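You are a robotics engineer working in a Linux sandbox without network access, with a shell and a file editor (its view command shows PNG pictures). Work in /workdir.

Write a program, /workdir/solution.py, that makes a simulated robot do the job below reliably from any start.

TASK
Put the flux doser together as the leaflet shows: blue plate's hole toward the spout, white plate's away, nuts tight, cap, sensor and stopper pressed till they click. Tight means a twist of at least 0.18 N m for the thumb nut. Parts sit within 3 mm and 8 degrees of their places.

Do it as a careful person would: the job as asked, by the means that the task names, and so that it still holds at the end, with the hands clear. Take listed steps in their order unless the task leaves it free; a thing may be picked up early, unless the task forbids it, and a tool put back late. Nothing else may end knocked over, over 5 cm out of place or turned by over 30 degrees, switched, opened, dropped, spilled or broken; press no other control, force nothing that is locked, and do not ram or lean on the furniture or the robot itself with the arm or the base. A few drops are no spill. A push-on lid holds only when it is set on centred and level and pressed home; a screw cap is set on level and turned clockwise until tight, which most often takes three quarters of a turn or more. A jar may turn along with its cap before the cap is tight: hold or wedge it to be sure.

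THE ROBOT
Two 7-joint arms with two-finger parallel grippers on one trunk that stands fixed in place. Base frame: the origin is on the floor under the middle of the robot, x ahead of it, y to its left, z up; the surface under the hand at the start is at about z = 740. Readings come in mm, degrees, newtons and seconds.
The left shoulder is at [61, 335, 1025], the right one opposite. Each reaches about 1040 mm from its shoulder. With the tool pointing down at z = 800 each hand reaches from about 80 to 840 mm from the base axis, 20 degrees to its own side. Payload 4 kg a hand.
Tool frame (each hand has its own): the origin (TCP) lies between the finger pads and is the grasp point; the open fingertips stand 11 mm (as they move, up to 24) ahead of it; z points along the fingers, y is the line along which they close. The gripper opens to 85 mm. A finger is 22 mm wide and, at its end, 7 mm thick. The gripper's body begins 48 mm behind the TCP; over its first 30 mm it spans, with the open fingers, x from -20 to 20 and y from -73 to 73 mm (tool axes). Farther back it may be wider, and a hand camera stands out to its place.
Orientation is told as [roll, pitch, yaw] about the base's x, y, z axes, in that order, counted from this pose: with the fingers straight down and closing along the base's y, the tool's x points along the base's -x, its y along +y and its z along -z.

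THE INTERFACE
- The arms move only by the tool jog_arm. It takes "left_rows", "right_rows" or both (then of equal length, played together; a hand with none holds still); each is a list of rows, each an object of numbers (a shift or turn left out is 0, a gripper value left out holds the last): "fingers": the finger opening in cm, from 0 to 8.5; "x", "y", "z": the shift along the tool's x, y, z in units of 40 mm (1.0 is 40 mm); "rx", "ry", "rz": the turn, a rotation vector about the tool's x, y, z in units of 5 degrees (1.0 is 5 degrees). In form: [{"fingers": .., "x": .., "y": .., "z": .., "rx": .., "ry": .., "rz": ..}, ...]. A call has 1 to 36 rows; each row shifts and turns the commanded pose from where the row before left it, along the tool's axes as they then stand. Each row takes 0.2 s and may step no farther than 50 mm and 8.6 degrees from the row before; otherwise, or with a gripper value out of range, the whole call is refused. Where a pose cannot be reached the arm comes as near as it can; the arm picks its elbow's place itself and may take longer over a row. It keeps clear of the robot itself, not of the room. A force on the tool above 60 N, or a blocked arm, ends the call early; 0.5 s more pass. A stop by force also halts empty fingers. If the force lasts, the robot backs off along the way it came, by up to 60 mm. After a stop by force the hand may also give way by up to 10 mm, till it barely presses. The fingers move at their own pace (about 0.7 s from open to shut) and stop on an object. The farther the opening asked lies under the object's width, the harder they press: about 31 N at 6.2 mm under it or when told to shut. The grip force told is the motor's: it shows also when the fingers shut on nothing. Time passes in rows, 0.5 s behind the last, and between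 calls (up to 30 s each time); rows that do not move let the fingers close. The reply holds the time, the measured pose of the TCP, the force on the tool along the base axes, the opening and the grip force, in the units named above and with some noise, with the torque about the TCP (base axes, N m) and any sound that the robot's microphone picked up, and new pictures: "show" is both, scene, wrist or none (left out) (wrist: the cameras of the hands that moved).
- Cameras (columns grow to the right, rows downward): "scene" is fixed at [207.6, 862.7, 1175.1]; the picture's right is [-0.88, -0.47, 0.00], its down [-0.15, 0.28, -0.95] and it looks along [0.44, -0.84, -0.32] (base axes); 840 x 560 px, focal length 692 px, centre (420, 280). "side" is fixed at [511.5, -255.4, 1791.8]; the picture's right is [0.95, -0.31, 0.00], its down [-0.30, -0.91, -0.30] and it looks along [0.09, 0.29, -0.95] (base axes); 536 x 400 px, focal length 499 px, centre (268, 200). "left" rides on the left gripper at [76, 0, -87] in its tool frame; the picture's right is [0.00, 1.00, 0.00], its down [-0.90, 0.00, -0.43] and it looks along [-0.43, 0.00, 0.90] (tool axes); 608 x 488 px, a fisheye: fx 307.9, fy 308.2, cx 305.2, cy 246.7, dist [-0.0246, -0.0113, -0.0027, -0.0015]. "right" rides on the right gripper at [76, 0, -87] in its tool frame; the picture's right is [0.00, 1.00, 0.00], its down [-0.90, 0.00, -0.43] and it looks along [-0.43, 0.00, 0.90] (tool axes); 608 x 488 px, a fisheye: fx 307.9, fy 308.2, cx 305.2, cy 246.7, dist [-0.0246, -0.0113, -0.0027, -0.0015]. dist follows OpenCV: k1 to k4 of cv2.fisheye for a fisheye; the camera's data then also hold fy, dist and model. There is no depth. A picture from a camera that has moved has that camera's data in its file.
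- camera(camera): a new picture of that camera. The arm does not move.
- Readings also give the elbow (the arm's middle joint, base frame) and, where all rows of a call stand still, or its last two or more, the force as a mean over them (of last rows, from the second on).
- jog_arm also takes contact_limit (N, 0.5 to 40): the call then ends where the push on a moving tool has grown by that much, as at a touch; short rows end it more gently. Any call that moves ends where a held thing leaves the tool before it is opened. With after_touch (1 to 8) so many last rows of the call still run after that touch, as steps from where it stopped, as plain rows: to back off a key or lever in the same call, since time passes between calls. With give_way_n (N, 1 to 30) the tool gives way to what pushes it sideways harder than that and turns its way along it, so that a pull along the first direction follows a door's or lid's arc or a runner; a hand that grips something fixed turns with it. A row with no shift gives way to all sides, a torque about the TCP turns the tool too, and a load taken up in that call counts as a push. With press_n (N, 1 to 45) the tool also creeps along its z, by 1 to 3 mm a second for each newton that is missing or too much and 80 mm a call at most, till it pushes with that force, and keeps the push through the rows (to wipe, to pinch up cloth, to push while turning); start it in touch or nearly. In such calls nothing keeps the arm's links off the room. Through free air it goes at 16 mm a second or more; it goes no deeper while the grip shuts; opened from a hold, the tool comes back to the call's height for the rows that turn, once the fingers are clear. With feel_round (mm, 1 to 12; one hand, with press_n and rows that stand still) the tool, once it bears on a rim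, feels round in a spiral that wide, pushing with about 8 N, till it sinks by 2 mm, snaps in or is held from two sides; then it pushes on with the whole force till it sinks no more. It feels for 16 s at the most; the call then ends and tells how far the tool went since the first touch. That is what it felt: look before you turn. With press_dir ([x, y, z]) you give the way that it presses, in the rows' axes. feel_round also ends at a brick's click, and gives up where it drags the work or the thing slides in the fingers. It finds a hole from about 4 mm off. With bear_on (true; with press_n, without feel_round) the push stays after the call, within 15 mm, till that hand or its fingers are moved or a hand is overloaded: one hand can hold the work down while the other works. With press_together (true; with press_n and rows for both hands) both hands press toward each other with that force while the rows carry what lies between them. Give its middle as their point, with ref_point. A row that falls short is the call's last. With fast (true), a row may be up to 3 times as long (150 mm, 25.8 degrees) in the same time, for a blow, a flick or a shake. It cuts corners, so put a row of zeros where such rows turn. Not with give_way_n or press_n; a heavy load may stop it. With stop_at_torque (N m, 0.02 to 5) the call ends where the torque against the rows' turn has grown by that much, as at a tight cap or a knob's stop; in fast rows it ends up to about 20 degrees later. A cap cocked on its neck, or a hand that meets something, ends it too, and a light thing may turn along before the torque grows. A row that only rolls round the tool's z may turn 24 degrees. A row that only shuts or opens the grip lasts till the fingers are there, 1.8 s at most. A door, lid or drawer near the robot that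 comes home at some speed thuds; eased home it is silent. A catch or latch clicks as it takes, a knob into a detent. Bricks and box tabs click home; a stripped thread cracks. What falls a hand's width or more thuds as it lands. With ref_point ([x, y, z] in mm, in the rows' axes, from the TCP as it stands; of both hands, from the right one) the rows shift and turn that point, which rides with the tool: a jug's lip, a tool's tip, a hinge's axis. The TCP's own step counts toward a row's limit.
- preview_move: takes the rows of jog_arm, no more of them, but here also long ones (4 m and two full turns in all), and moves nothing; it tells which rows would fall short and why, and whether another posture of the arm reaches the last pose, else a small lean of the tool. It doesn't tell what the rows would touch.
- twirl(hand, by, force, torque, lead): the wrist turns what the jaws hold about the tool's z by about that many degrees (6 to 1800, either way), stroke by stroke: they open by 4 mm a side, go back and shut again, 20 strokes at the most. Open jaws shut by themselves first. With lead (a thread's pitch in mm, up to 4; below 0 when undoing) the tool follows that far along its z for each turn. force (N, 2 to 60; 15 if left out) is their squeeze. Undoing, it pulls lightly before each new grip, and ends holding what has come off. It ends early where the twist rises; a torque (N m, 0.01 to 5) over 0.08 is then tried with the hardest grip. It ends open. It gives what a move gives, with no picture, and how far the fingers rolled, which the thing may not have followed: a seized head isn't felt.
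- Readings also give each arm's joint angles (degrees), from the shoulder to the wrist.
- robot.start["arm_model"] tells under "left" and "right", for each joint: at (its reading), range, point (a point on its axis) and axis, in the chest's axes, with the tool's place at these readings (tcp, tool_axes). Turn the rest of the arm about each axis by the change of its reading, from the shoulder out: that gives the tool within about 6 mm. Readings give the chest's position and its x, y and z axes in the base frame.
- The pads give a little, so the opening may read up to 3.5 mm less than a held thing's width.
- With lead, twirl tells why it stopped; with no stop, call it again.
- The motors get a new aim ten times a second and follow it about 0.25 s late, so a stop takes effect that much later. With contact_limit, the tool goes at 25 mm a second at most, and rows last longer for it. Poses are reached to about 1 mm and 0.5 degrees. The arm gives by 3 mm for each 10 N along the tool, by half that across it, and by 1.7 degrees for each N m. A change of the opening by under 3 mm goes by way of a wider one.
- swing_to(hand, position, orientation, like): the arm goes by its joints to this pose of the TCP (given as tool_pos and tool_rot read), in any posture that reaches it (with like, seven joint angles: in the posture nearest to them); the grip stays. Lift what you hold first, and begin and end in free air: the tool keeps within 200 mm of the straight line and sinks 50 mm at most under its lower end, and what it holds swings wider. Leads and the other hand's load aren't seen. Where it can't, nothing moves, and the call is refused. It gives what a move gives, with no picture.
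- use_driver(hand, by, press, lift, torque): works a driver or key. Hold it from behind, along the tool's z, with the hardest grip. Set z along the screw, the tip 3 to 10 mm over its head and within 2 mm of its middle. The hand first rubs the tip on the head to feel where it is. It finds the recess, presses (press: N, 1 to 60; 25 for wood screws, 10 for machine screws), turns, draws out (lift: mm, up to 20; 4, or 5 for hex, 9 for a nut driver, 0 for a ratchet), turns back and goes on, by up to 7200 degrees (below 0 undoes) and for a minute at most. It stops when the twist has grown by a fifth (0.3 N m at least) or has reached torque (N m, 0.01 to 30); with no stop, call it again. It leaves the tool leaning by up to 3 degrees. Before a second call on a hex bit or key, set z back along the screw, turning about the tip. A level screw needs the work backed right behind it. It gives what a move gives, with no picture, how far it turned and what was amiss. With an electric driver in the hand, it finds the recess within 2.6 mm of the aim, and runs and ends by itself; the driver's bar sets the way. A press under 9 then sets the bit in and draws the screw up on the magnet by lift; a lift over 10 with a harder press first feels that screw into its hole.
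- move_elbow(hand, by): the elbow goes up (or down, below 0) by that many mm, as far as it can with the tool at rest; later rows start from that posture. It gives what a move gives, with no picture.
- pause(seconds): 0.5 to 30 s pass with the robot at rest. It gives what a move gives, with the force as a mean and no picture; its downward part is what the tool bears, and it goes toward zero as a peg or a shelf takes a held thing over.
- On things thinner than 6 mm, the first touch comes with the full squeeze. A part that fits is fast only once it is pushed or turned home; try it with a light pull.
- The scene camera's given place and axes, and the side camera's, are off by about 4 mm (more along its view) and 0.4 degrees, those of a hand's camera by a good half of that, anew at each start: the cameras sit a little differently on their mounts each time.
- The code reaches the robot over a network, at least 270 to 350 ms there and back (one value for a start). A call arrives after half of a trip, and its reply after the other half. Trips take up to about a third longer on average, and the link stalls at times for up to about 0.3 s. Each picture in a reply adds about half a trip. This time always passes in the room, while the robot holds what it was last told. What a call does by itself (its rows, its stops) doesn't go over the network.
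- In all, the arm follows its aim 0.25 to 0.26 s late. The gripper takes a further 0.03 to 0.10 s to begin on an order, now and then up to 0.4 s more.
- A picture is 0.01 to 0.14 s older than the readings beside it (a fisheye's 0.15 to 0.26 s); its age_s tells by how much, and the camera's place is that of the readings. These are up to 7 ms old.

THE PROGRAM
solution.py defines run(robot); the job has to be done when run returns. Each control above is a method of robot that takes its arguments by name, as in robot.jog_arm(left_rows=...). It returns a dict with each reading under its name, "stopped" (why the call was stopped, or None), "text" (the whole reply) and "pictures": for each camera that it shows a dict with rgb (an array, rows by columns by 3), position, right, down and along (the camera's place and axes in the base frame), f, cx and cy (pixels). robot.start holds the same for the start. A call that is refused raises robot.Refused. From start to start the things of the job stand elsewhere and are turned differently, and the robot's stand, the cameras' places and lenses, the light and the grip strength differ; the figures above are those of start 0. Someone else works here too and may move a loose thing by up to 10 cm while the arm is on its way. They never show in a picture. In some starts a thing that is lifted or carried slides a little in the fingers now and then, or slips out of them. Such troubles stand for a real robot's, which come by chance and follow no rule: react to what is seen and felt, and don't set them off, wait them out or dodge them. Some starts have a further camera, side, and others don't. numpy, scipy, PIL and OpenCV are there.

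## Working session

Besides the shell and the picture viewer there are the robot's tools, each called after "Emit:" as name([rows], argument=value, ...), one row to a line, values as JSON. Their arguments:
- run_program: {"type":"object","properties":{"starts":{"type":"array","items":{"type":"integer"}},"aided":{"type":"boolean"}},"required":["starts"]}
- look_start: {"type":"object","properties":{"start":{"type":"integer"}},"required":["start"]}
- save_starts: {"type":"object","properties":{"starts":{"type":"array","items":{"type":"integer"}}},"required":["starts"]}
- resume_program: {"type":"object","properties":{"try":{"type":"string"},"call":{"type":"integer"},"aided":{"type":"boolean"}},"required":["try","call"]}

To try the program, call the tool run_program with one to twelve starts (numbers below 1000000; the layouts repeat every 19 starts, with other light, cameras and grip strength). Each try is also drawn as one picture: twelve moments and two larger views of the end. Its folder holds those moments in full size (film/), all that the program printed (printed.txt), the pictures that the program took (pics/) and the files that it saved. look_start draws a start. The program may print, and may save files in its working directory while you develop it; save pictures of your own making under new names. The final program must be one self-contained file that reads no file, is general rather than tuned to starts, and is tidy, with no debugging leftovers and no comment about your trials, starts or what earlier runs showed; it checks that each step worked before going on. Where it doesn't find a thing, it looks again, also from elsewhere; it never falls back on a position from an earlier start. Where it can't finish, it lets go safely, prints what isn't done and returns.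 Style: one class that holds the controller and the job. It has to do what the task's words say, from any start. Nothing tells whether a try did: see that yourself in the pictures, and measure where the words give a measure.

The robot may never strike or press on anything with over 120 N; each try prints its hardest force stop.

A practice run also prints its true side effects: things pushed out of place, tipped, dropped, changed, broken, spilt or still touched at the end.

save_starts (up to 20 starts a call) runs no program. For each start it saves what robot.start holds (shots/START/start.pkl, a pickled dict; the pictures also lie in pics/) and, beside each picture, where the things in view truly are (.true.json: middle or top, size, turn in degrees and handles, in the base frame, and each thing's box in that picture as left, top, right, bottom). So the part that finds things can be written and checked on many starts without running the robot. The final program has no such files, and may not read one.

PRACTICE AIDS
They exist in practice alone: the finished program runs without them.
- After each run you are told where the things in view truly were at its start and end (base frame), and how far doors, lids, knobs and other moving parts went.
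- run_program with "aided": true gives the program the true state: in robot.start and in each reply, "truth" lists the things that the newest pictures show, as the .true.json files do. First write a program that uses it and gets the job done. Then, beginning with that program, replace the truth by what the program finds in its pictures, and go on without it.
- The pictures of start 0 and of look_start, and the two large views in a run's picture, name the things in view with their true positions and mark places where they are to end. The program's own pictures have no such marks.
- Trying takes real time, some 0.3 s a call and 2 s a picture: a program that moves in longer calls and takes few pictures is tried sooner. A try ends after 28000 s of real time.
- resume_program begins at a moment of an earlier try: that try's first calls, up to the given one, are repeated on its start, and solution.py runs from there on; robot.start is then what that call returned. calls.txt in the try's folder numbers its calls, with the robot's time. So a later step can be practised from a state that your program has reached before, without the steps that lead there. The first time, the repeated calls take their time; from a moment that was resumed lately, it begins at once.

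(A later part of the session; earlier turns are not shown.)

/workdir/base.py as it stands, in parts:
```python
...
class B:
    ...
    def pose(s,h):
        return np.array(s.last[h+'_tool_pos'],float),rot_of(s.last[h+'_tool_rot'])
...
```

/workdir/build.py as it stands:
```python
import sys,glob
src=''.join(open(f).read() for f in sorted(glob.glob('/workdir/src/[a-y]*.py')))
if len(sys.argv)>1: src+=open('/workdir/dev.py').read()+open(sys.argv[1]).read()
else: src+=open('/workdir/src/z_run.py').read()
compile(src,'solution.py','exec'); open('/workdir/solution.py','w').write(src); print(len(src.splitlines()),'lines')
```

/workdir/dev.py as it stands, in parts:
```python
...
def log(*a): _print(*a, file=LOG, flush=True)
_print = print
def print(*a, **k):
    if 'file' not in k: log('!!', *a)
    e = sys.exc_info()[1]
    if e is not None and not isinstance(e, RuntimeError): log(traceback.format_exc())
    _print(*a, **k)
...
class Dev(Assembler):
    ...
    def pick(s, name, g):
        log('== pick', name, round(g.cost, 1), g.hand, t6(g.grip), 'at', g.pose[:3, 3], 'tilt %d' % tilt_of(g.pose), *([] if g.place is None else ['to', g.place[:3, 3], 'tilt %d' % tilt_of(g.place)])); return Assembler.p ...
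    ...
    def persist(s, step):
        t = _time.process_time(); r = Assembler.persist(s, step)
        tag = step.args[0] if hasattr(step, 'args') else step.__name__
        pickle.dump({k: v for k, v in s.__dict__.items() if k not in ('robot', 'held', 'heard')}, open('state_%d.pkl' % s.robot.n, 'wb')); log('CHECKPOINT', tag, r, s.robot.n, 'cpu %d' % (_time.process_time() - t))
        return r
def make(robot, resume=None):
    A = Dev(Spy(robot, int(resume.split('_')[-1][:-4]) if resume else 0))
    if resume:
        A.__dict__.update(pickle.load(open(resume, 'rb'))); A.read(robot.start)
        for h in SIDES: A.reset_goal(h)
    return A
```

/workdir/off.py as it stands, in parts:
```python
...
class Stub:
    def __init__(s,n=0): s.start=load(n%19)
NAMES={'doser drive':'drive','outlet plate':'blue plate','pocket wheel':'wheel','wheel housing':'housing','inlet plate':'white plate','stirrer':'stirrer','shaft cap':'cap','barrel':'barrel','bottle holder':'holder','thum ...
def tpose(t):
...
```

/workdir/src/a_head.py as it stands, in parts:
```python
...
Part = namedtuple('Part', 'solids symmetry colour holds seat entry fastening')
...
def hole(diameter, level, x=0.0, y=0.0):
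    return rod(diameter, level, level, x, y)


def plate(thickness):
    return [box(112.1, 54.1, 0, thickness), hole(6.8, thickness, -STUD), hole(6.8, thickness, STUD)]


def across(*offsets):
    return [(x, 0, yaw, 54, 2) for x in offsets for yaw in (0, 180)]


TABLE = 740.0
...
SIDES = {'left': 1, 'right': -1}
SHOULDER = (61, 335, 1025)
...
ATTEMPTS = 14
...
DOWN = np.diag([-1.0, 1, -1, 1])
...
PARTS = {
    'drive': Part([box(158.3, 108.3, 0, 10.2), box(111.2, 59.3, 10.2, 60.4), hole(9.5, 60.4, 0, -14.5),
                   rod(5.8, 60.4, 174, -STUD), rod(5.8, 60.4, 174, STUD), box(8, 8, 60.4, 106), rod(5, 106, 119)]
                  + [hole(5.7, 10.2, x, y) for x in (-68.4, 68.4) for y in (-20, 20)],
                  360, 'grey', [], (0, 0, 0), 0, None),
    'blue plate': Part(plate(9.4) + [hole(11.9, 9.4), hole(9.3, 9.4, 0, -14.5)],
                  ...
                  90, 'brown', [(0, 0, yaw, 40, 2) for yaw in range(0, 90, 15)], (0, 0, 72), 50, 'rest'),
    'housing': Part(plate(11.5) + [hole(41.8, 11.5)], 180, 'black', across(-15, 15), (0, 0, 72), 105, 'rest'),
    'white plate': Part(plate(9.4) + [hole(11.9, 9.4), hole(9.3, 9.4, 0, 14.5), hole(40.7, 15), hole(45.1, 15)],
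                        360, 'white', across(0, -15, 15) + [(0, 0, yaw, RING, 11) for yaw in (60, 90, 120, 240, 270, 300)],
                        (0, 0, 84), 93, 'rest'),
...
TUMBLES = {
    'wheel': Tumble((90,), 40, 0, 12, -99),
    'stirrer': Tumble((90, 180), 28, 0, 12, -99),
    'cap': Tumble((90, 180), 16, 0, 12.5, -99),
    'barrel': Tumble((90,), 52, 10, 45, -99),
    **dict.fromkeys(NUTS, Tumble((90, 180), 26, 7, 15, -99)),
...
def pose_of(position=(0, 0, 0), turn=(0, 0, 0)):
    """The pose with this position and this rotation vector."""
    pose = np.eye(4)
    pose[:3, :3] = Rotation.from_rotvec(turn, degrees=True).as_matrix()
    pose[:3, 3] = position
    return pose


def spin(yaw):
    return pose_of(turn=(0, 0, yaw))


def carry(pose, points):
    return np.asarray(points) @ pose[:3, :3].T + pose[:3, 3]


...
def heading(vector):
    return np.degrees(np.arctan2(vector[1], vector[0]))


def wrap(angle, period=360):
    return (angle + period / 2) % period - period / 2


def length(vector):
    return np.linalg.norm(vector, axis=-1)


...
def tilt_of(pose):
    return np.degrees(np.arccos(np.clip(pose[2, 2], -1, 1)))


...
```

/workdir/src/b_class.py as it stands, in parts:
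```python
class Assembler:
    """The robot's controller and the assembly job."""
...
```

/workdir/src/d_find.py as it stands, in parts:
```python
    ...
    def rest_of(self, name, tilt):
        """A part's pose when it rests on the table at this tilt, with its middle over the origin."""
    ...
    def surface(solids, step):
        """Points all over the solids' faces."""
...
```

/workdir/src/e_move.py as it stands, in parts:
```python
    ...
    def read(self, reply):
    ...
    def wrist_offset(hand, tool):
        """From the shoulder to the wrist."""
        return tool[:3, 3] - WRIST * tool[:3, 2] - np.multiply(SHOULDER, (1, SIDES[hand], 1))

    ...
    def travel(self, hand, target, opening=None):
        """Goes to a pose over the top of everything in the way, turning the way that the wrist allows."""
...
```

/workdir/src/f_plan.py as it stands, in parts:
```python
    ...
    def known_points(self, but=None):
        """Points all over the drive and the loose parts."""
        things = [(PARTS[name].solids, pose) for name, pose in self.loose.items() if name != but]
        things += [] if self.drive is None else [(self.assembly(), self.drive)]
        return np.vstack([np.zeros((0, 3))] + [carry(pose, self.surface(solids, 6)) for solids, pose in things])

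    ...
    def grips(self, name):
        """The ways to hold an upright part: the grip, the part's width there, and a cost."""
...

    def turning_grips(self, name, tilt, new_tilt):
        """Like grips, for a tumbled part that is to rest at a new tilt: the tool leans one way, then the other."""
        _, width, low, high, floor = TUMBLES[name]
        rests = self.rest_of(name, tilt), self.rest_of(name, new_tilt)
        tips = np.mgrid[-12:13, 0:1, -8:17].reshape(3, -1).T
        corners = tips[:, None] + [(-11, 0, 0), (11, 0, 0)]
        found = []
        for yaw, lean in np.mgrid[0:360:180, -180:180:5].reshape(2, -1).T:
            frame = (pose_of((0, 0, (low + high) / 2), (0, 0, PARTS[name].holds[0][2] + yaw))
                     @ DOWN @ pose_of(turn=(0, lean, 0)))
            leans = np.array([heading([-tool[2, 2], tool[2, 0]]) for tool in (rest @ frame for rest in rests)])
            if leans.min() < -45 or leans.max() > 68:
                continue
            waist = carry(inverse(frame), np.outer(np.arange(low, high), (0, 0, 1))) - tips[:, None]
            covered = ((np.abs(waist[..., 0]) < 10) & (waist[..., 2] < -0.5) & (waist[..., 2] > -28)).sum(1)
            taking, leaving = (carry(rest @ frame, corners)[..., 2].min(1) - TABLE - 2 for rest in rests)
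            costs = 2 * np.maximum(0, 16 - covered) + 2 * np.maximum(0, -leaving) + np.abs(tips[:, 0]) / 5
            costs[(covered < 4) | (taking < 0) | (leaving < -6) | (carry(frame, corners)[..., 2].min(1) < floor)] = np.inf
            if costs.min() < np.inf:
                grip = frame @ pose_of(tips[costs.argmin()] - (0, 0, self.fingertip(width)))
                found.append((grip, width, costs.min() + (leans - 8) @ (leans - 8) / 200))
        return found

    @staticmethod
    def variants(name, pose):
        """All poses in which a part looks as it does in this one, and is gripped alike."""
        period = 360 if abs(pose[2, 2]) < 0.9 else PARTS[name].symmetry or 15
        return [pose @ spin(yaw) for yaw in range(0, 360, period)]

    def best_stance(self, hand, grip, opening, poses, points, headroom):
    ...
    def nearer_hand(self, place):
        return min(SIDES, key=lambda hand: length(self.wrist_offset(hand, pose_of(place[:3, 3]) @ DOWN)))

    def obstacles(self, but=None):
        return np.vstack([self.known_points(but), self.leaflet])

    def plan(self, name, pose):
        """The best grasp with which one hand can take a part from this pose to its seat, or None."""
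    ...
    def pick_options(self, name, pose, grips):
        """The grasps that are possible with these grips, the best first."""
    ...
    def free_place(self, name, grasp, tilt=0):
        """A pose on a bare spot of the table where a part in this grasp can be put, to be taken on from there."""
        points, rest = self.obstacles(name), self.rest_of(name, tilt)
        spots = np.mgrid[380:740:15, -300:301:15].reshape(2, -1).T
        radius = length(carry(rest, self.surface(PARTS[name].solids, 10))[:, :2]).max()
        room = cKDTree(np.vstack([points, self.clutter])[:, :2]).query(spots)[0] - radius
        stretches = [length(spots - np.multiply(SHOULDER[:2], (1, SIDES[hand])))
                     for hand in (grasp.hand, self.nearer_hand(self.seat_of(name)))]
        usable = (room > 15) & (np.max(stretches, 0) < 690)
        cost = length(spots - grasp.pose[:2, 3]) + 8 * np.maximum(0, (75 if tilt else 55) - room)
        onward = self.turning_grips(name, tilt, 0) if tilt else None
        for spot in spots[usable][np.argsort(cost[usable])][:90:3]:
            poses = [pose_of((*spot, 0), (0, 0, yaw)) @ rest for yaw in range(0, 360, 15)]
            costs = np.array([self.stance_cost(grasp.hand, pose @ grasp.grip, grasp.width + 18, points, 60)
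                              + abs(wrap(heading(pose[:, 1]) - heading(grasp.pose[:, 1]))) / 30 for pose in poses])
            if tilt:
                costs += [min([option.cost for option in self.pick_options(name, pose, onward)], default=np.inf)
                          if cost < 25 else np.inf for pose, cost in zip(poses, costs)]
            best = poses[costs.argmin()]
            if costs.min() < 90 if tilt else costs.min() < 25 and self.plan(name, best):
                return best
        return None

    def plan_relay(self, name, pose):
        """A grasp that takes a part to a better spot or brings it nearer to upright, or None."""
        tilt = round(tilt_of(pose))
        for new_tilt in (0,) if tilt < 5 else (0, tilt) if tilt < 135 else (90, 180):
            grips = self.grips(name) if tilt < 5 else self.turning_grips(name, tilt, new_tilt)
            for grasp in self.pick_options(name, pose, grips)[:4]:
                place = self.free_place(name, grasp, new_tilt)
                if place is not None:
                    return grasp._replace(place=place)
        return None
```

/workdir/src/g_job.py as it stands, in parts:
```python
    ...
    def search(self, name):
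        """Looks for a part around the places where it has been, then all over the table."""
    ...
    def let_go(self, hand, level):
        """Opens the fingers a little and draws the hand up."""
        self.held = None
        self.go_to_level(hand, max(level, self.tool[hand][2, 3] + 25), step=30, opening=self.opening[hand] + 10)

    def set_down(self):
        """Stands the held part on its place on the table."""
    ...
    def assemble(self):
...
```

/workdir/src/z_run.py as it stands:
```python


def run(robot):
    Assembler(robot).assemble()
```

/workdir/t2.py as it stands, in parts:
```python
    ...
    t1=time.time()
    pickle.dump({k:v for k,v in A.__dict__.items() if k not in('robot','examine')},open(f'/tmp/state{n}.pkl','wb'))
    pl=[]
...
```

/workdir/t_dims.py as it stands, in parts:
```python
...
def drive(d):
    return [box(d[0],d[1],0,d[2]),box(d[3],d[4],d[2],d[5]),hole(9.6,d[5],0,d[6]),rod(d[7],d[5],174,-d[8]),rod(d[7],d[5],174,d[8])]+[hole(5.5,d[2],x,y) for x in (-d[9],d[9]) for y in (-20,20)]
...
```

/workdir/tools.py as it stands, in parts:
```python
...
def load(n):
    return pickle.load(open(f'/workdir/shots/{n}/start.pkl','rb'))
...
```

```bash
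cd /workdir && cat > t12.py <<'EOF'
from off import *
import collections
D=collections.defaultdict(list)
for n in range(19,38):
    S=pickle.load(open(f'/tmp/state{n}.pkl','rb')); A=Assembler(Stub(n)); A.__dict__.update({k:S[k] for k in('drive','loose','clutter','leaflet','mount','grey')})
    L=A.leaflet[A.leaflet[:,2]<741]
    D['drive'].append((*A.drive[:2,3],0,0,0))
    for k,p in A.loose.items():
        mine=carry(p,A.surface(PARTS[k].solids,4))[:,:2]; others=A.known_points(k)[:,:2]
        gap=cKDTree(others).query(mine)[0].min()
        lg=cKDTree(L[:,:2]).query(mine)[0].min()
        h=A.nearer_hand(p); o=A.wrist_offset(h,p@DOWN)
        D[k].append((*p[:2,3],length(o[:2]),gap,lg))
for k,v in D.items():
    v=np.array(v); print('%-12s'%k,'x %d..%d y %d..%d'%(v[:,0].min(),v[:,0].max(),v[:,1].min(),v[:,1].max()),'r',np.sort(v[:,2])[-5:].astype(int),'gap',np.sort(v[:,3])[:3].astype(int),'leaf',np.sort(v[:,4])[:3].astype(int))
im=np.full((700,1000,3),255,np.uint8)
for i,(k,v) in enumerate(D.items()):
    for x,y,*_ in v: cv2.putText(im,k[:2],(int(500-y),int(950-x)),0,.45,(0,0,255) if k=='drive' else (255,0,0) if k in('blue plate','housing','white plate','holder') else (0,0,0),1)
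for s in(1,-1): cv2.circle(im,(500-s*335,950-61),727,(0,160,0))
cv2.imwrite('/tmp/lay.png',im)
EOF
python3 t12.py
```

```text
drive        x 438..665 y -198..137 r [0 0 0 0 0] gap [0 0 0] leaf [0 0 0]
blue plate   x 375..797 y -97..396 r [521 570 588 590 739] gap [17 17 18] leaf [ 57 107 173]
wheel        x 387..839 y -74..421 r [610 642 699 717 780] gap [20 23 28] leaf [ 53 118 123]
housing      x 334..829 y -64..402 r [649 690 694 775 775] gap [15 17 17] leaf [17 56 62]
white plate  x 382..874 y -15..406 r [731 738 752 774 816] gap [15 17 20] leaf [27 30 32]
stirrer      x 385..912 y -86..374 r [691 712 719 735 851] gap [17 27 28] leaf [35 62 82]
cap          x 405..888 y -204..462 r [755 769 790 794 828] gap [31 38 39] leaf [28 30 51]
holder       x 366..777 y -403..103 r [638 642 668 674 718] gap [33 34 34] leaf [73 77 88]
first nut    x 355..835 y -388..147 r [622 714 741 764 774] gap [24 36 37] leaf [54 62 63]
second nut   x 346..745 y -364..102 r [596 609 654 686 747] gap [28 32 33] leaf [ 75  87 119]
stopper      x 427..809 y -387..142 r [695 707 727 748 748] gap [18 28 33] leaf [26 46 74]
sensor       x 348..782 y -337..257 r [678 709 715 716 777] gap [26 32 32] leaf [ 35  36 100]
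barrel       x 343..831 y -435..114 r [586 651 658 690 783] gap [30 34 34] leaf [ 69 113 152]
```

View /tmp/lay.png

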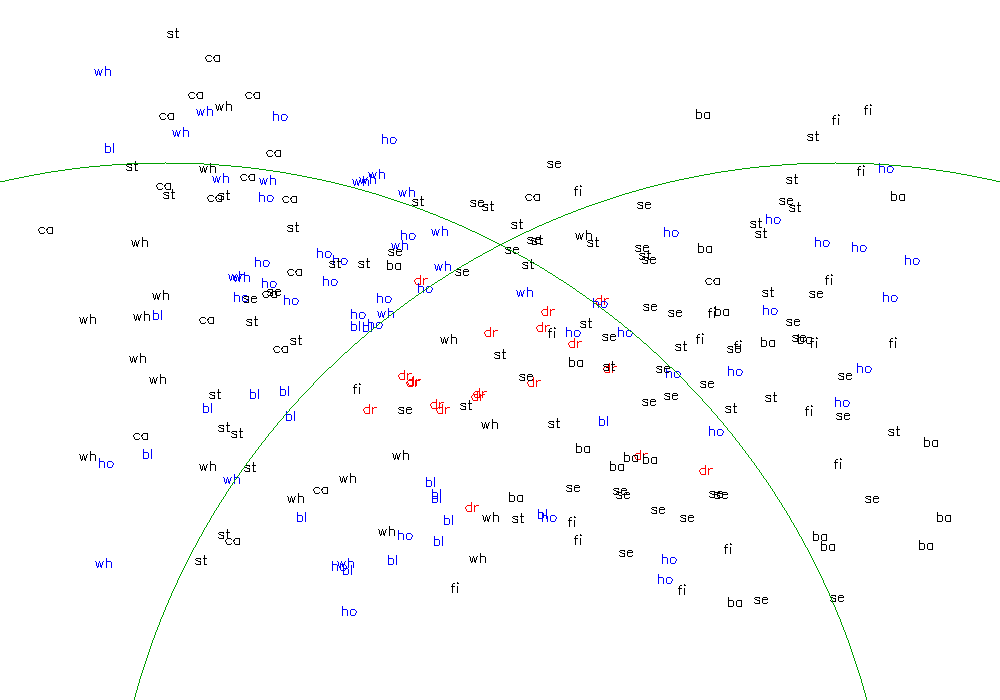

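```bash
cd /workdir && cat > t13.py <<'EOF'
from off import *
import sys,collections
rng=np.random.default_rng(int(sys.argv[1])); N=collections.Counter(); F=collections.Counter(); t0=time.time()
for n in map(int,sys.argv[2:]):
    S=pickle.load(open(f'/tmp/state{n}.pkl','rb')); A=Assembler(Stub(n)); A.__dict__.update({k:S[k] for k in('drive','loose','clutter','leaflet','mount','grey')})
    L=A.leaflet[A.leaflet[:,2]<741]
    for k in list(PARTS)[1:]:
        p0=A.loose[k]; others=cKDTree(np.vstack([A.known_points(k),L,A.clutter])[:,:2]); done=0
        for i in range(200):
            p=pose_of((*rng.uniform(-1,1,2)*(70 if i%2 else 10),0))@p0@spin(rng.uniform(0,360))
            mine=carry(p,A.surface(PARTS[k].solids,4))[:,:2]
            if others.query(mine)[0].min()<13: continue
            near=L[np.abs(L[:,1]-p[1,3])<60]
            if len(near) and p[0,3]>near[:,0].min(): continue
            A.loose[k]=p; g=A.plan(k,p) or A.plan_relay(k,p); N[k]+=1; done+=1
            if g is None:
                F[k]+=1; o=A.wrist_offset(A.nearer_hand(p),p@DOWN)
                print(n,k,p[:2,3].astype(int),'r',int(length(o[:2])),'rel yaw',int(wrap(heading(p[:,0])-heading(o),180)),'picks',len(A.pick_options(k,p,A.grips(k))),'leaf',int(cKDTree(L[:,:2]).query(mine)[0].min()),flush=True)
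            if done>=(8 if k in('blue plate','housing','white plate','holder') else 3): break
        A.built.append(k); del A.loose[k]
print({k:(F[k],N[k]) for k in N},int(time.time()-t0))
EOF
export OMP_NUM_THREADS=1 OPENBLAS_NUM_THREADS=1
timeout 570 python3 t13.py 1 19 20 21 22 23 24 25 26 27 28 > o1.txt 2>&1 & timeout 570 python3 t13.py 2 29 30 31 32 33 34 35 36 37 > o2.txt 2>&1; wait; cat o1.txt o2.txt
```

```text
20 housing [838 233] r 784 rel yaw 68 picks 0 leaf 84
20 housing [835 234] r 781 rel yaw -83 picks 0 leaf 78
{'blue plate': (0, 80), 'wheel': (0, 30), 'housing': (2, 80), 'white plate': (0, 80), 'stirrer': (0, 30), 'cap': (0, 30), 'barrel': (0, 30), 'holder': (0, 80), 'first nut': (0, 30), 'second nut': (0, 30), 'stopper': (0, 30), 'sensor': (0, 30)} 155
33 housing [820 110] r 792 rel yaw -83 picks 0 leaf 24
33 housing [802 121] r 771 rel yaw -89 picks 0 leaf 37
{'blue plate': (0, 72), 'wheel': (0, 27), 'housing': (2, 72), 'white plate': (0, 72), 'stirrer': (0, 27), 'cap': (0, 27), 'barrel': (0, 27), 'holder': (0, 72), 'first nut': (0, 27), 'second nut': (0, 27), 'stopper': (0, 27), 'sensor': (0, 27)} 153
```

```bash
cd /workdir && python3 - <<'EOF'
def sub(f,a,b):
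    s=open(f).read(); assert s.count(a)==1,(f,a); open(f,'w').write(s.replace(a,b))
sub('src/a_head.py',"""    'housing': Part(plate(11.5) + [hole(41.8, 11.5)], 180, 'black', across(-15, 15), (0, 0, 72), 105, 'rest'),
""","""    'housing': Part(plate(11.5) + [hole(41.8, 11.5)], 180, 'black',
                    across(-15, 15) + [(37, 0, yaw, 38, 2) for yaw in (90, 270)], (0, 0, 72), 105, 'rest'),
""")
EOF
cat > t14.py <<'EOF'
from off import *
import sys
rng=np.random.default_rng(1)
for n in map(int,sys.argv[1:]):
    S=pickle.load(open(f'/tmp/state{n}.pkl','rb')); A=Assembler(Stub(n)); A.__dict__.update({k:S[k] for k in('drive','loose','clutter','leaflet','mount','grey')})
    L=A.leaflet[A.leaflet[:,2]<741]
    for k in list(PARTS)[1:]:
        p0=A.loose[k]; others=cKDTree(np.vstack([A.known_points(k),L,A.clutter])[:,:2])
        for tilt in TUMBLES[k].tilts if k in TUMBLES else ():
            for i in range(200):
                p=pose_of((*(p0[:2,3]+rng.uniform(-1,1,2)*50),0),(0,0,rng.uniform(0,360)))@A.rest_of(k,tilt)
                if others.query(carry(p,A.surface(PARTS[k].solids,4))[:,:2])[0].min()>8: break
            out=[];t0=time.time()
            o=A.wrist_offset(A.nearer_hand(p),p@DOWN); head='%d %s %d r%d ax%d:'%(n,k,tilt,length(o[:2]),wrap(heading(p[:,2])-heading(o)))
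            for step in range(4):
                A.loose[k]=p
                if A.plan(k,p): out.append('ok'); break
                g=A.plan_relay(k,p)
                if g is None: out.append('NONE(%d)'%len(A.pick_options(k,p,A.turning_grips(k,round(tilt_of(p)),round(tilt_of(p)))))); break
                ln=lambda T:int(heading([-T[2,2],T[2,0]]))
                out.append('%s%d lean %d>%d tilt%d'%(g.hand[0],g.cost,ln(g.pose@g.grip),ln(g.place@g.grip),round(tilt_of(g.place)))); p=g.place
            print(head,' | '.join(out),'%.0fs'%(time.time()-t0),flush=True)
        A.built.append(k); del A.loose[k]
EOF
export OMP_NUM_THREADS=1 OPENBLAS_NUM_THREADS=1
timeout 570 python3 t14.py 19 20 21 > o1.txt 2>&1 & timeout 570 python3 t14.py 29 30 31 > o2.txt 2>&1; wait; cat o1.txt o2.txt
```

```text
19 wheel 90 r783 ax27: l45 lean -24>65 tilt0 | ok 1s
19 stirrer 90 r278 ax136: l39 lean -29>59 tilt0 | ok 0s
19 stirrer 180 r525 ax-156: r30 lean 60>-29 tilt90 | l38 lean -34>55 tilt0 | ok 2s
19 cap 90 r110 ax-159: r48 lean 59>-29 tilt0 | ok 1s
19 cap 180 r437 ax101: r39 lean 60>-29 tilt90 | l54 lean -29>59 tilt0 | ok 3s
19 barrel 90 r596 ax118: r22 lean -29>59 tilt0 | ok 1s
19 first nut 90 r692 ax-42: r44 lean -29>59 tilt0 | ok 2s
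19 first nut 180 r509 ax14: r44 lean 60>-29 tilt90 | l37 lean -34>55 tilt0 | ok 5s
19 second nut 90 r318 ax-164: r38 lean 59>-29 tilt0 | ok 1s
19 second nut 180 r541 ax-12: l45 lean 60>-29 tilt90 | r38 lean -29>59 tilt0 | ok 6s
19 stopper 107 r347 ax-122: NONE(28) 76s
19 stopper 67 r803 ax-32: r27 lean -1>65 tilt0 | ok 1s
19 sensor 90 r351 ax88: r22 lean -24>65 tilt0 | ok 1s
20 wheel 90 r728 ax-14: r37 lean -34>55 tilt0 | ok 1s
20 stirrer 90 r867 ax-16: l8 lean 10>10 tilt90 | r39 lean -24>65 tilt0 | ok 5s
20 stirrer 180 r563 ax-57: l30 lean 60>-29 tilt90 | r39 lean -24>65 tilt0 | ok 5s
20 cap 90 r583 ax-75: r48 lean 59>-29 tilt0 | ok 1s
20 cap 180 r660 ax-57: l39 lean 60>-29 tilt90 | r48 lean 59>-29 tilt0 | ok 6s
20 barrel 90 r627 ax-16: r29 lean -24>65 tilt0 | ok 1s
20 first nut 90 r379 ax134: r16 lean 9>9 tilt90 | r37 lean -34>55 tilt0 | ok 6s
20 first nut 180 r554 ax-135: r44 lean 60>-29 tilt90 | l38 lean 59>-29 tilt0 | ok 8s
20 second nut 90 r479 ax42: l39 lean 49>-40 tilt0 | ok 2s
20 second nut 180 r274 ax-90: l44 lean 60>-29 tilt90 | r46 lean -24>65 tilt0 | ok 5s
20 stopper 107 r449 ax124: NONE(34) 83s
20 stopper 67 r589 ax-93: l24 lean -7>59 tilt0 | ok 2s
20 sensor 90 r498 ax-15: r29 lean -24>65 tilt0 | ok 1s
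21 wheel 90 r503 ax-98: l36 lean -34>55 tilt0 | ok 1s
21 stirrer 90 r571 ax48: l42 lean -24>65 tilt0 | ok 0s
21 stirrer 180 r500 ax-51: l30 lean 60>-29 tilt90 | l38 lean -34>55 tilt0 | ok 4s
21 cap 90 r277 ax66: l54 lean -29>59 tilt0 | ok 2s
21 cap 180 r374 ax156: r39 lean 60>-29 tilt90 | l54 lean -29>59 tilt0 | ok 5s
21 barrel 90 r396 ax82: l0 lean 4>4 tilt90 | r21 lean -34>55 tilt0 | ok 5s
21 first nut 90 r339 ax59: l38 lean 59>-29 tilt0 | ok 1s
21 first nut 180 r380 ax135: l44 lean 60>-29 tilt90 | r38 lean -29>59 tilt0 | ok 3s
21 second nut 90 r530 ax-59: r41 lean -29>59 tilt0 | ok 1s
21 second nut 180 r406 ax43: r51 lean 60>-29 tilt90 | l37 lean -34>55 tilt0 | ok 5s
21 stopper 107 r661 ax86: NONE(24) 90s
21 stopper 67 r448 ax140: l26 lean -7>59 tilt0 | ok 2s
21 sensor 90 r314 ax83: r22 lean -24>65 tilt0 | ok 1s
29 wheel 90 r605 ax41: l43 lean -24>65 tilt0 | ok 1s
29 stirrer 90 r505 ax-115: l39 lean -24>65 tilt0 | ok 1s
29 stirrer 180 r716 ax135: l30 lean 60>-29 tilt90 | r38 lean -34>55 tilt0 | ok 2s
29 cap 90 r441 ax107: r6 lean 9>9 tilt90 | l48 lean 59>-29 tilt0 | ok 6s
29 cap 180 r584 ax-100: r49 lean -25>65 tilt90 | r59 lean -29>59 tilt0 | ok 7s
29 barrel 90 r597 ax-5: r30 lean -24>65 tilt0 | ok 1s
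29 first nut 90 r474 ax-155: r42 lean -29>59 tilt0 | ok 1s
29 first nut 180 r693 ax-6: r44 lean 60>-29 tilt90 | l38 lean 59>-29 tilt0 | ok 5s
29 second nut 90 r218 ax-99: r38 lean -29>59 tilt0 | ok 1s
29 second nut 180 r438 ax-47: l44 lean 60>-29 tilt90 | r37 lean -34>55 tilt0 | ok 6s
29 stopper 107 r792 ax-52: NONE(17) 79s
29 stopper 67 r639 ax-82: r21 lean -26>40 tilt0 | ok 2s
29 sensor 90 r682 ax-55: r26 lean -24>65 tilt0 | ok 1s
30 wheel 90 r894 ax-13: r40 lean -34>55 tilt0 | ok 1s
30 stirrer 90 r192 ax162: l60 lean -29>59 tilt0 | ok 0s
30 stirrer 180 r444 ax-112: r29 lean 60>-29 tilt90 | l38 lean -34>55 tilt0 | ok 1s
30 cap 90 r716 ax80: l56 lean -34>55 tilt0 | ok 3s
30 cap 180 r682 ax-65: l39 lean 60>-29 tilt90 | r49 lean 59>-29 tilt0 | ok 4s
30 barrel 90 r345 ax-102: r21 lean 54>-35 tilt0 | ok 1s
30 first nut 90 r424 ax-111: r38 lean -29>59 tilt0 | ok 1s
30 first nut 180 r546 ax58: l67 lean -40>50 tilt90 | r40 lean -29>59 tilt0 | ok 7s
30 second nut 90 r766 ax-42: r44 lean -24>65 tilt0 | ok 1s
30 second nut 180 r515 ax110: r47 lean 60>-29 tilt90 | r38 lean -34>55 tilt0 | ok 7s
30 stopper 107 r568 ax125: NONE(8) 74s
30 stopper 67 r478 ax135: r21 lean -26>40 tilt0 | ok 1s
30 sensor 90 r533 ax81: r22 lean -24>65 tilt0 | ok 2s
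31 wheel 90 r533 ax145: l36 lean 54>-35 tilt0 | ok 1s
31 stirrer 90 r790 ax-66: l11 lean 25>25 tilt90 | r39 lean -34>55 tilt0 | ok 2s
31 stirrer 180 r675 ax48: r31 lean 54>-35 tilt90 | l42 lean -24>65 tilt0 | ok 2s
31 cap 90 r760 ax74: NONE(0) 0s
31 cap 180 r647 ax-79: l39 lean 60>-29 tilt90 | r48 lean 59>-29 tilt0 | ok 5s
31 barrel 90 r447 ax78: l20 lean 54>-34 tilt0 | ok 1s
31 first nut 90 r481 ax155: r43 lean 54>-35 tilt0 | ok 1s
31 first nut 180 r761 ax134: r44 lean 60>-29 tilt90 | l38 lean -29>59 tilt0 | ok 5s
31 second nut 90 r638 ax59: l38 lean -29>59 tilt0 | ok 1s
31 second nut 180 r573 ax-167: l44 lean 60>-29 tilt90 | r38 lean 59>-29 tilt0 | ok 5s
31 stopper 107 r732 ax-61: NONE(42) 68s
31 stopper 67 r856 ax-26: r24 lean -1>65 tilt0 | ok 1s
31 sensor 90 r895 ax-2: r8 lean 15>15 tilt90 | l23 lean -24>65 tilt0 | ok 7s
```

```bash
cd /workdir && cat > t15.py <<'EOF'
from off import *
A=Assembler(Stub(0))
for k in TUMBLES:
  for t in TUMBLES[k].tilts:
    for nt in sorted({0,*TUMBLES[k].tilts}):
        if nt>=t: continue
        G=A.turning_grips(k,t,nt); ln=lambda T:int(round(heading([-T[2,2],T[2,0]])))
        print(k,t,nt,[(ln(A.rest_of(k,t)@g),ln(A.rest_of(k,nt)@g),int(c)) for g,w,c in G][:14])
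EOF
python3 t15.py; python3 - <<'EOF'
import pickle,glob
t=pickle.load(open(sorted(glob.glob('/workdir/runs/013_start46/t0*.pkl'))[12],'rb'))
for x in t: print({k:v for k,v in x.items() if k not in('box',)})
EOF
```

```text
wheel 90 0 [(50, -40, 36), (55, -35, 36), (60, -30, 37), (65, -25, 38), (-45, 45, 37), (-40, 50, 36), (-35, 55, 35), (-30, 60, 37), (-25, 65, 38)]
stirrer 90 0 [(50, -40, 42), (55, -35, 42), (60, -30, 42), (65, -25, 43), (-45, 45, 42), (-40, 50, 40), (-35, 55, 37), (-30, 60, 37), (-25, 65, 38)]
stirrer 180 0 []
stirrer 180 90 [(45, -45, 35), (50, -40, 32), (55, -35, 31), (60, -30, 29), (65, -25, 30), (-45, 45, 35), (-40, 50, 35), (-35, 55, 36), (-30, 60, 36), (-25, 65, 35)]
cap 90 0 [(50, -40, 51), (55, -35, 49), (60, -30, 48), (65, -25, 47), (-45, 45, 52), (-40, 50, 53), (-35, 55, 52), (-30, 60, 53), (-25, 65, 51)]
cap 180 0 []
cap 180 90 [(45, -45, 47), (50, -40, 45), (55, -35, 42), (60, -30, 39), (65, -25, 38), (-45, 45, 47), (-40, 50, 46), (-35, 55, 44), (-30, 60, 43), (-25, 65, 43)]
barrel 90 0 [(50, -40, 20), (55, -35, 20), (60, -30, 20), (65, -25, 21), (-45, 45, 20), (-40, 50, 20), (-35, 55, 20), (-30, 60, 20), (-25, 65, 21)]
first nut 90 0 [(50, -40, 39), (55, -35, 38), (60, -30, 37), (65, -25, 39), (-45, 45, 39), (-40, 50, 38), (-35, 55, 36), (-30, 60, 37), (-25, 65, 38)]
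first nut 180 0 []
first nut 180 90 [(45, -45, 51), (50, -40, 48), (55, -35, 45), (60, -30, 44), (65, -25, 43), (-45, 45, 51), (-40, 50, 51), (-35, 55, 53), (-30, 60, 53), (-25, 65, 53)]
second nut 90 0 [(50, -40, 39), (55, -35, 38), (60, -30, 37), (65, -25, 39), (-45, 45, 39), (-40, 50, 38), (-35, 55, 36), (-30, 60, 37), (-25, 65, 38)]
second nut 180 0 []
second nut 180 90 [(45, -45, 51), (50, -40, 48), (55, -35, 45), (60, -30, 44), (65, -25, 43), (-45, 45, 51), (-40, 50, 51), (-35, 55, 53), (-30, 60, 53), (-25, 65, 53)]
stopper 107 0 [(67, -40, 53)]
stopper 107 67 [(-3, -43, 16), (2, -38, 13), (7, -33, 13), (12, -28, 13), (17, -23, 12), (22, -18, 13), (27, -13, 28), (67, 27, 43), (-27, 13, 31), (-22, 18, 13), (-17, 23, 11), (-12, 28, 10), (-7, 33, 8), (-2, 38, 7)]
stopper 67 0 [(27, -40, 22), (32, -35, 21), (37, -30, 22), (42, -25, 22), (47, -20, 21), (52, -15, 22), (57, -10, 21), (62, -5, 21), (67, 0, 23), (-42, 25, 24), (-37, 30, 23), (-32, 35, 20), (-27, 40, 20), (-22, 45, 20)]
sensor 90 0 [(50, -40, 28), (55, -35, 29), (60, -30, 27), (65, -25, 26), (-45, 45, 31), (-40, 50, 29), (-35, 55, 26), (-30, 60, 26), (-25, 65, 21)]
{'name': 'doser drive', 'centre': [536.0, 64.0, 829.0], 'size': [160.0, 110.0, 177.0], 'yaw': 125.0, 'tilt': 0, 'foot_top_z': [740.0, 917.0]}
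{'name': 'outlet plate', 'centre': [555.0, 221.0, 745.0], 'size': [112.0, 54.0, 10.0], 'yaw': -2.0, 'tilt': 0, 'foot_top_z': [740.0, 750.0]}
{'name': 'pocket wheel', 'centre': [567.0, 351.0, 746.0], 'size': [40.0, 40.0, 12.0], 'yaw': 24.0, 'tilt': 0, 'foot_top_z': [740.0, 752.0]}
{'name': 'wheel housing', 'centre': [663.0, 239.0, 746.0], 'size': [112.0, 54.0, 12.0], 'yaw': -85.0, 'tilt': 0, 'foot_top_z': [740.0, 752.0]}
{'name': 'inlet plate', 'centre': [766.0, 140.0, 748.0], 'size': [112.0, 54.0, 16.0], 'yaw': -90.0, 'tilt': 0, 'foot_top_z': [740.0, 756.0]}
{'name': 'stirrer', 'centre': [386.0, 305.0, 748.0], 'size': [38.0, 38.0, 16.0], 'yaw': -176.0, 'tilt': 0, 'foot_top_z': [740.0, 756.0]}
{'name': 'barrel', 'centre': [487.0, -143.0, 767.0], 'size': [52.0, 52.0, 55.0], 'yaw': -81.0, 'tilt': 0, 'foot_top_z': [740.0, 795.0]}
{'name': 'bottle holder', 'centre': [641.0, -108.0, 747.0], 'size': [112.0, 85.0, 14.0], 'yaw': 175.0, 'tilt': 0, 'foot_top_z': [740.0, 754.0]}
{'name': 'shaft cap', 'centre': [851.0, 312.0, 747.0], 'size': [16.0, 16.0, 15.0], 'yaw': -82.0, 'tilt': 0, 'foot_top_z': [740.0, 755.0]}
{'name': 'thumb nut', 'centre': [744.0, 29.0, 748.0], 'size': [26.0, 26.0, 16.0], 'yaw': 142.0, 'tilt': 0, 'foot_top_z': [740.0, 756.0]}
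{'name': 'thumb nut', 'centre': [603.0, -311.0, 748.0], 'size': [26.0, 26.0, 16.0], 'yaw': -156.0, 'tilt': 0, 'foot_top_z': [740.0, 756.0]}
{'name': 'level sensor', 'centre': [693.0, 112.0, 769.0], 'size': [18.0, 21.0, 58.0], 'yaw': 163.0, 'tilt': 0, 'foot_top_z': [740.0, 798.0]}
{'name': 'dust stopper', 'centre': [681.0, -23.0, 755.0], 'size': [26.0, 26.0, 30.0], 'yaw': -179.0, 'tilt': 0, 'foot_top_z': [740.0, 770.0]}
{'name': 'parts block', 'centre': [783.0, -115.0, 749.0], 'size': [100.0, 44.0, 18.0], 'yaw': -90.0, 'tilt': 0, 'foot_top_z': [740.0, 758.0]}
{'name': 'mask', 'centre': [583.0, 470.0, 748.0], 'size': [52.0, 52.0, 17.0], 'yaw': -90.0, 'tilt': 0, 'foot_top_z': [740.0, 757.0]}
{'name': 'flux doser leaflet', 'centre': [932.0, 45.0, 873.0], 'size': [420.0, 193.0, 265.0], 'yaw': -90.0, 'tilt': 0, 'foot_top_z': [740.0, 1005.0]}
```

```bash
cd /workdir && python3 - <<'EOF'
def sub(f,a,b):
    s=open(f).read(); assert s.count(a)==1,(f,a); open(f,'w').write(s.replace(a,b))
F='src/f_plan.py'
sub(F,"onward = self.turning_grips(name, tilt, 0) if tilt else None","onward = self.turning_grips(name, tilt, self.next_tilt(name, tilt)) if tilt else None")
sub(F,'''        for new_tilt in (0,) if tilt < 5 else (0, tilt) if tilt < 135 else (90, 180):
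            grips = self.grips(name) if tilt < 5 else self.turning_grips(name, tilt, new_tilt)
''','''        for new_tilt in (self.next_tilt(name, tilt), tilt) if tilt else (0,):
            grips = self.turning_grips(name, tilt, new_tilt) if tilt else self.grips(name)
''')
sub(F,'''    def turning_grips(self''','''    @staticmethod
    def next_tilt(name, tilt):
        """The next way for a tumbled part to rest on its way back to upright."""
        return max(other for other in (0, *TUMBLES[name].tilts) if other < tilt)

    def turning_grips(self''')
EOF
cat > x3.py <<'EOF'
def topple(A, name, lean):
    if not A.held:
        if name not in A.loose: A.search(name)
        g = A.plan(name, A.loose[name]) or A.plan_relay(name, A.loose[name])
        A.pick(name, g)
    h = A.held; hand = h.hand
    spots = np.mgrid[420:700:15, -260:261:15].reshape(2, -1).T
    room = cKDTree(np.vstack([A.obstacles(name), A.clutter])[:, :2]).query(spots)[0]
    r = length(spots - np.multiply(SHOULDER[:2], (1, SIDES[hand]))); room[(r > 680) | (r < 480)] = 0
    spot = spots[room.argmax()]
    out = heading(spot - np.multiply(SHOULDER[:2], (1, SIDES[hand])))
    tool = pose_of((*spot, TABLE + 62 + (name == 'barrel') * 25), (0, 0, out + 180)) @ DOWN @ pose_of(turn=(0, lean, 0))
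    A.travel(hand, tool); A.let_go(hand, TABLE + 120)
    A.last_spot = pose_of((*spot, TABLE)); return True
def erect(A, name):
    if not A.held:
        if name not in A.loose:
            A.trail = A.trail or [A.last_spot]; A.search(name)
        if tilt_of(A.loose[name]) < 5: return True
        g = A.plan_relay(name, A.loose[name])
        if g is None: log('NO PLAN'); return True
        A.pick(name, g)
    A.set_down(); A.trail = [A.loose.pop(name)]
    return False
def hole_grip(A, name):
    g = A.pick_options(name, A.loose[name], [o for o in A.grips(name) if o[1] == 38 and 10 < o[2] < 22])
    if not g: log('NO HOLE GRIP'); return True
    A.pick(name, g[0]._replace(place=A.free_place(name, g[0]))); A.set_down(); A.trail = [A.loose.pop(name)]; A.search(name); return True
def run(robot):
    global ATTEMPTS
    A = make(robot)
    try:
        if int(robot.start['left_tool_pos'][0] * 10 + .5) % 2: return A.assemble()
        _print('scenario'); ATTEMPTS = 5
        A.persist(A.survey)
        A.persist(partial(hole_grip, A, 'housing'))
        for name in ('sensor', 'stopper', 'first nut', 'cap', 'barrel', 'stirrer'):
            log('######## topple', name)
            A.persist(partial(topple, A, name, 60))
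            _print(name, A.persist(partial(erect, A, name)))
        A.persist(A.withdraw)
    except Exception: traceback.print_exc(file=sys.stdout)
EOF
sed -i "s/tag = step.args\[0\] if/tag = step.args[-1] if/" dev.py
export OMP_NUM_THREADS=1 OPENBLAS_NUM_THREADS=1
python3 t14.py 19 20 | grep stopper; python3 build.py x3.py; python3 - <<'EOF'
import pickle
print([ (n,int(pickle.load(open(f'/workdir/shots/{n}/start.pkl','rb'))['left_tool_pos'][0]*10+.5)%2) for n in range(19)])
EOF
head -3 runs/013_start46/calls.txt | cut -c1-300
```

```text
19 stopper 107 r347 ax-122: r8 lean -1>38 tilt67 | r24 lean -16>50 tilt0 | ok 9s
19 stopper 67 r803 ax-32: r27 lean -1>65 tilt0 | ok 2s
20 stopper 107 r449 ax124: r8 lean -1>38 tilt67 | l21 lean -26>40 tilt0 | ok 6s
20 stopper 67 r589 ax-93: l24 lean -7>59 tilt0 | ok 3s
1407 lines
[(0, 1), (1, 1), (2, 0), (3, 0), (4, 1), (5, 1), (6, 1), (7, 1), (8, 0), (9, 0), (10, 1), (11, 0), (12, 0), (13, 1), (14, 0), (15, 0), (16, 0), (17, 1), (18, 0)]
1 2.2 s swing_to
2 4.7 s swing_to
3 7.0 s jog_arm
```

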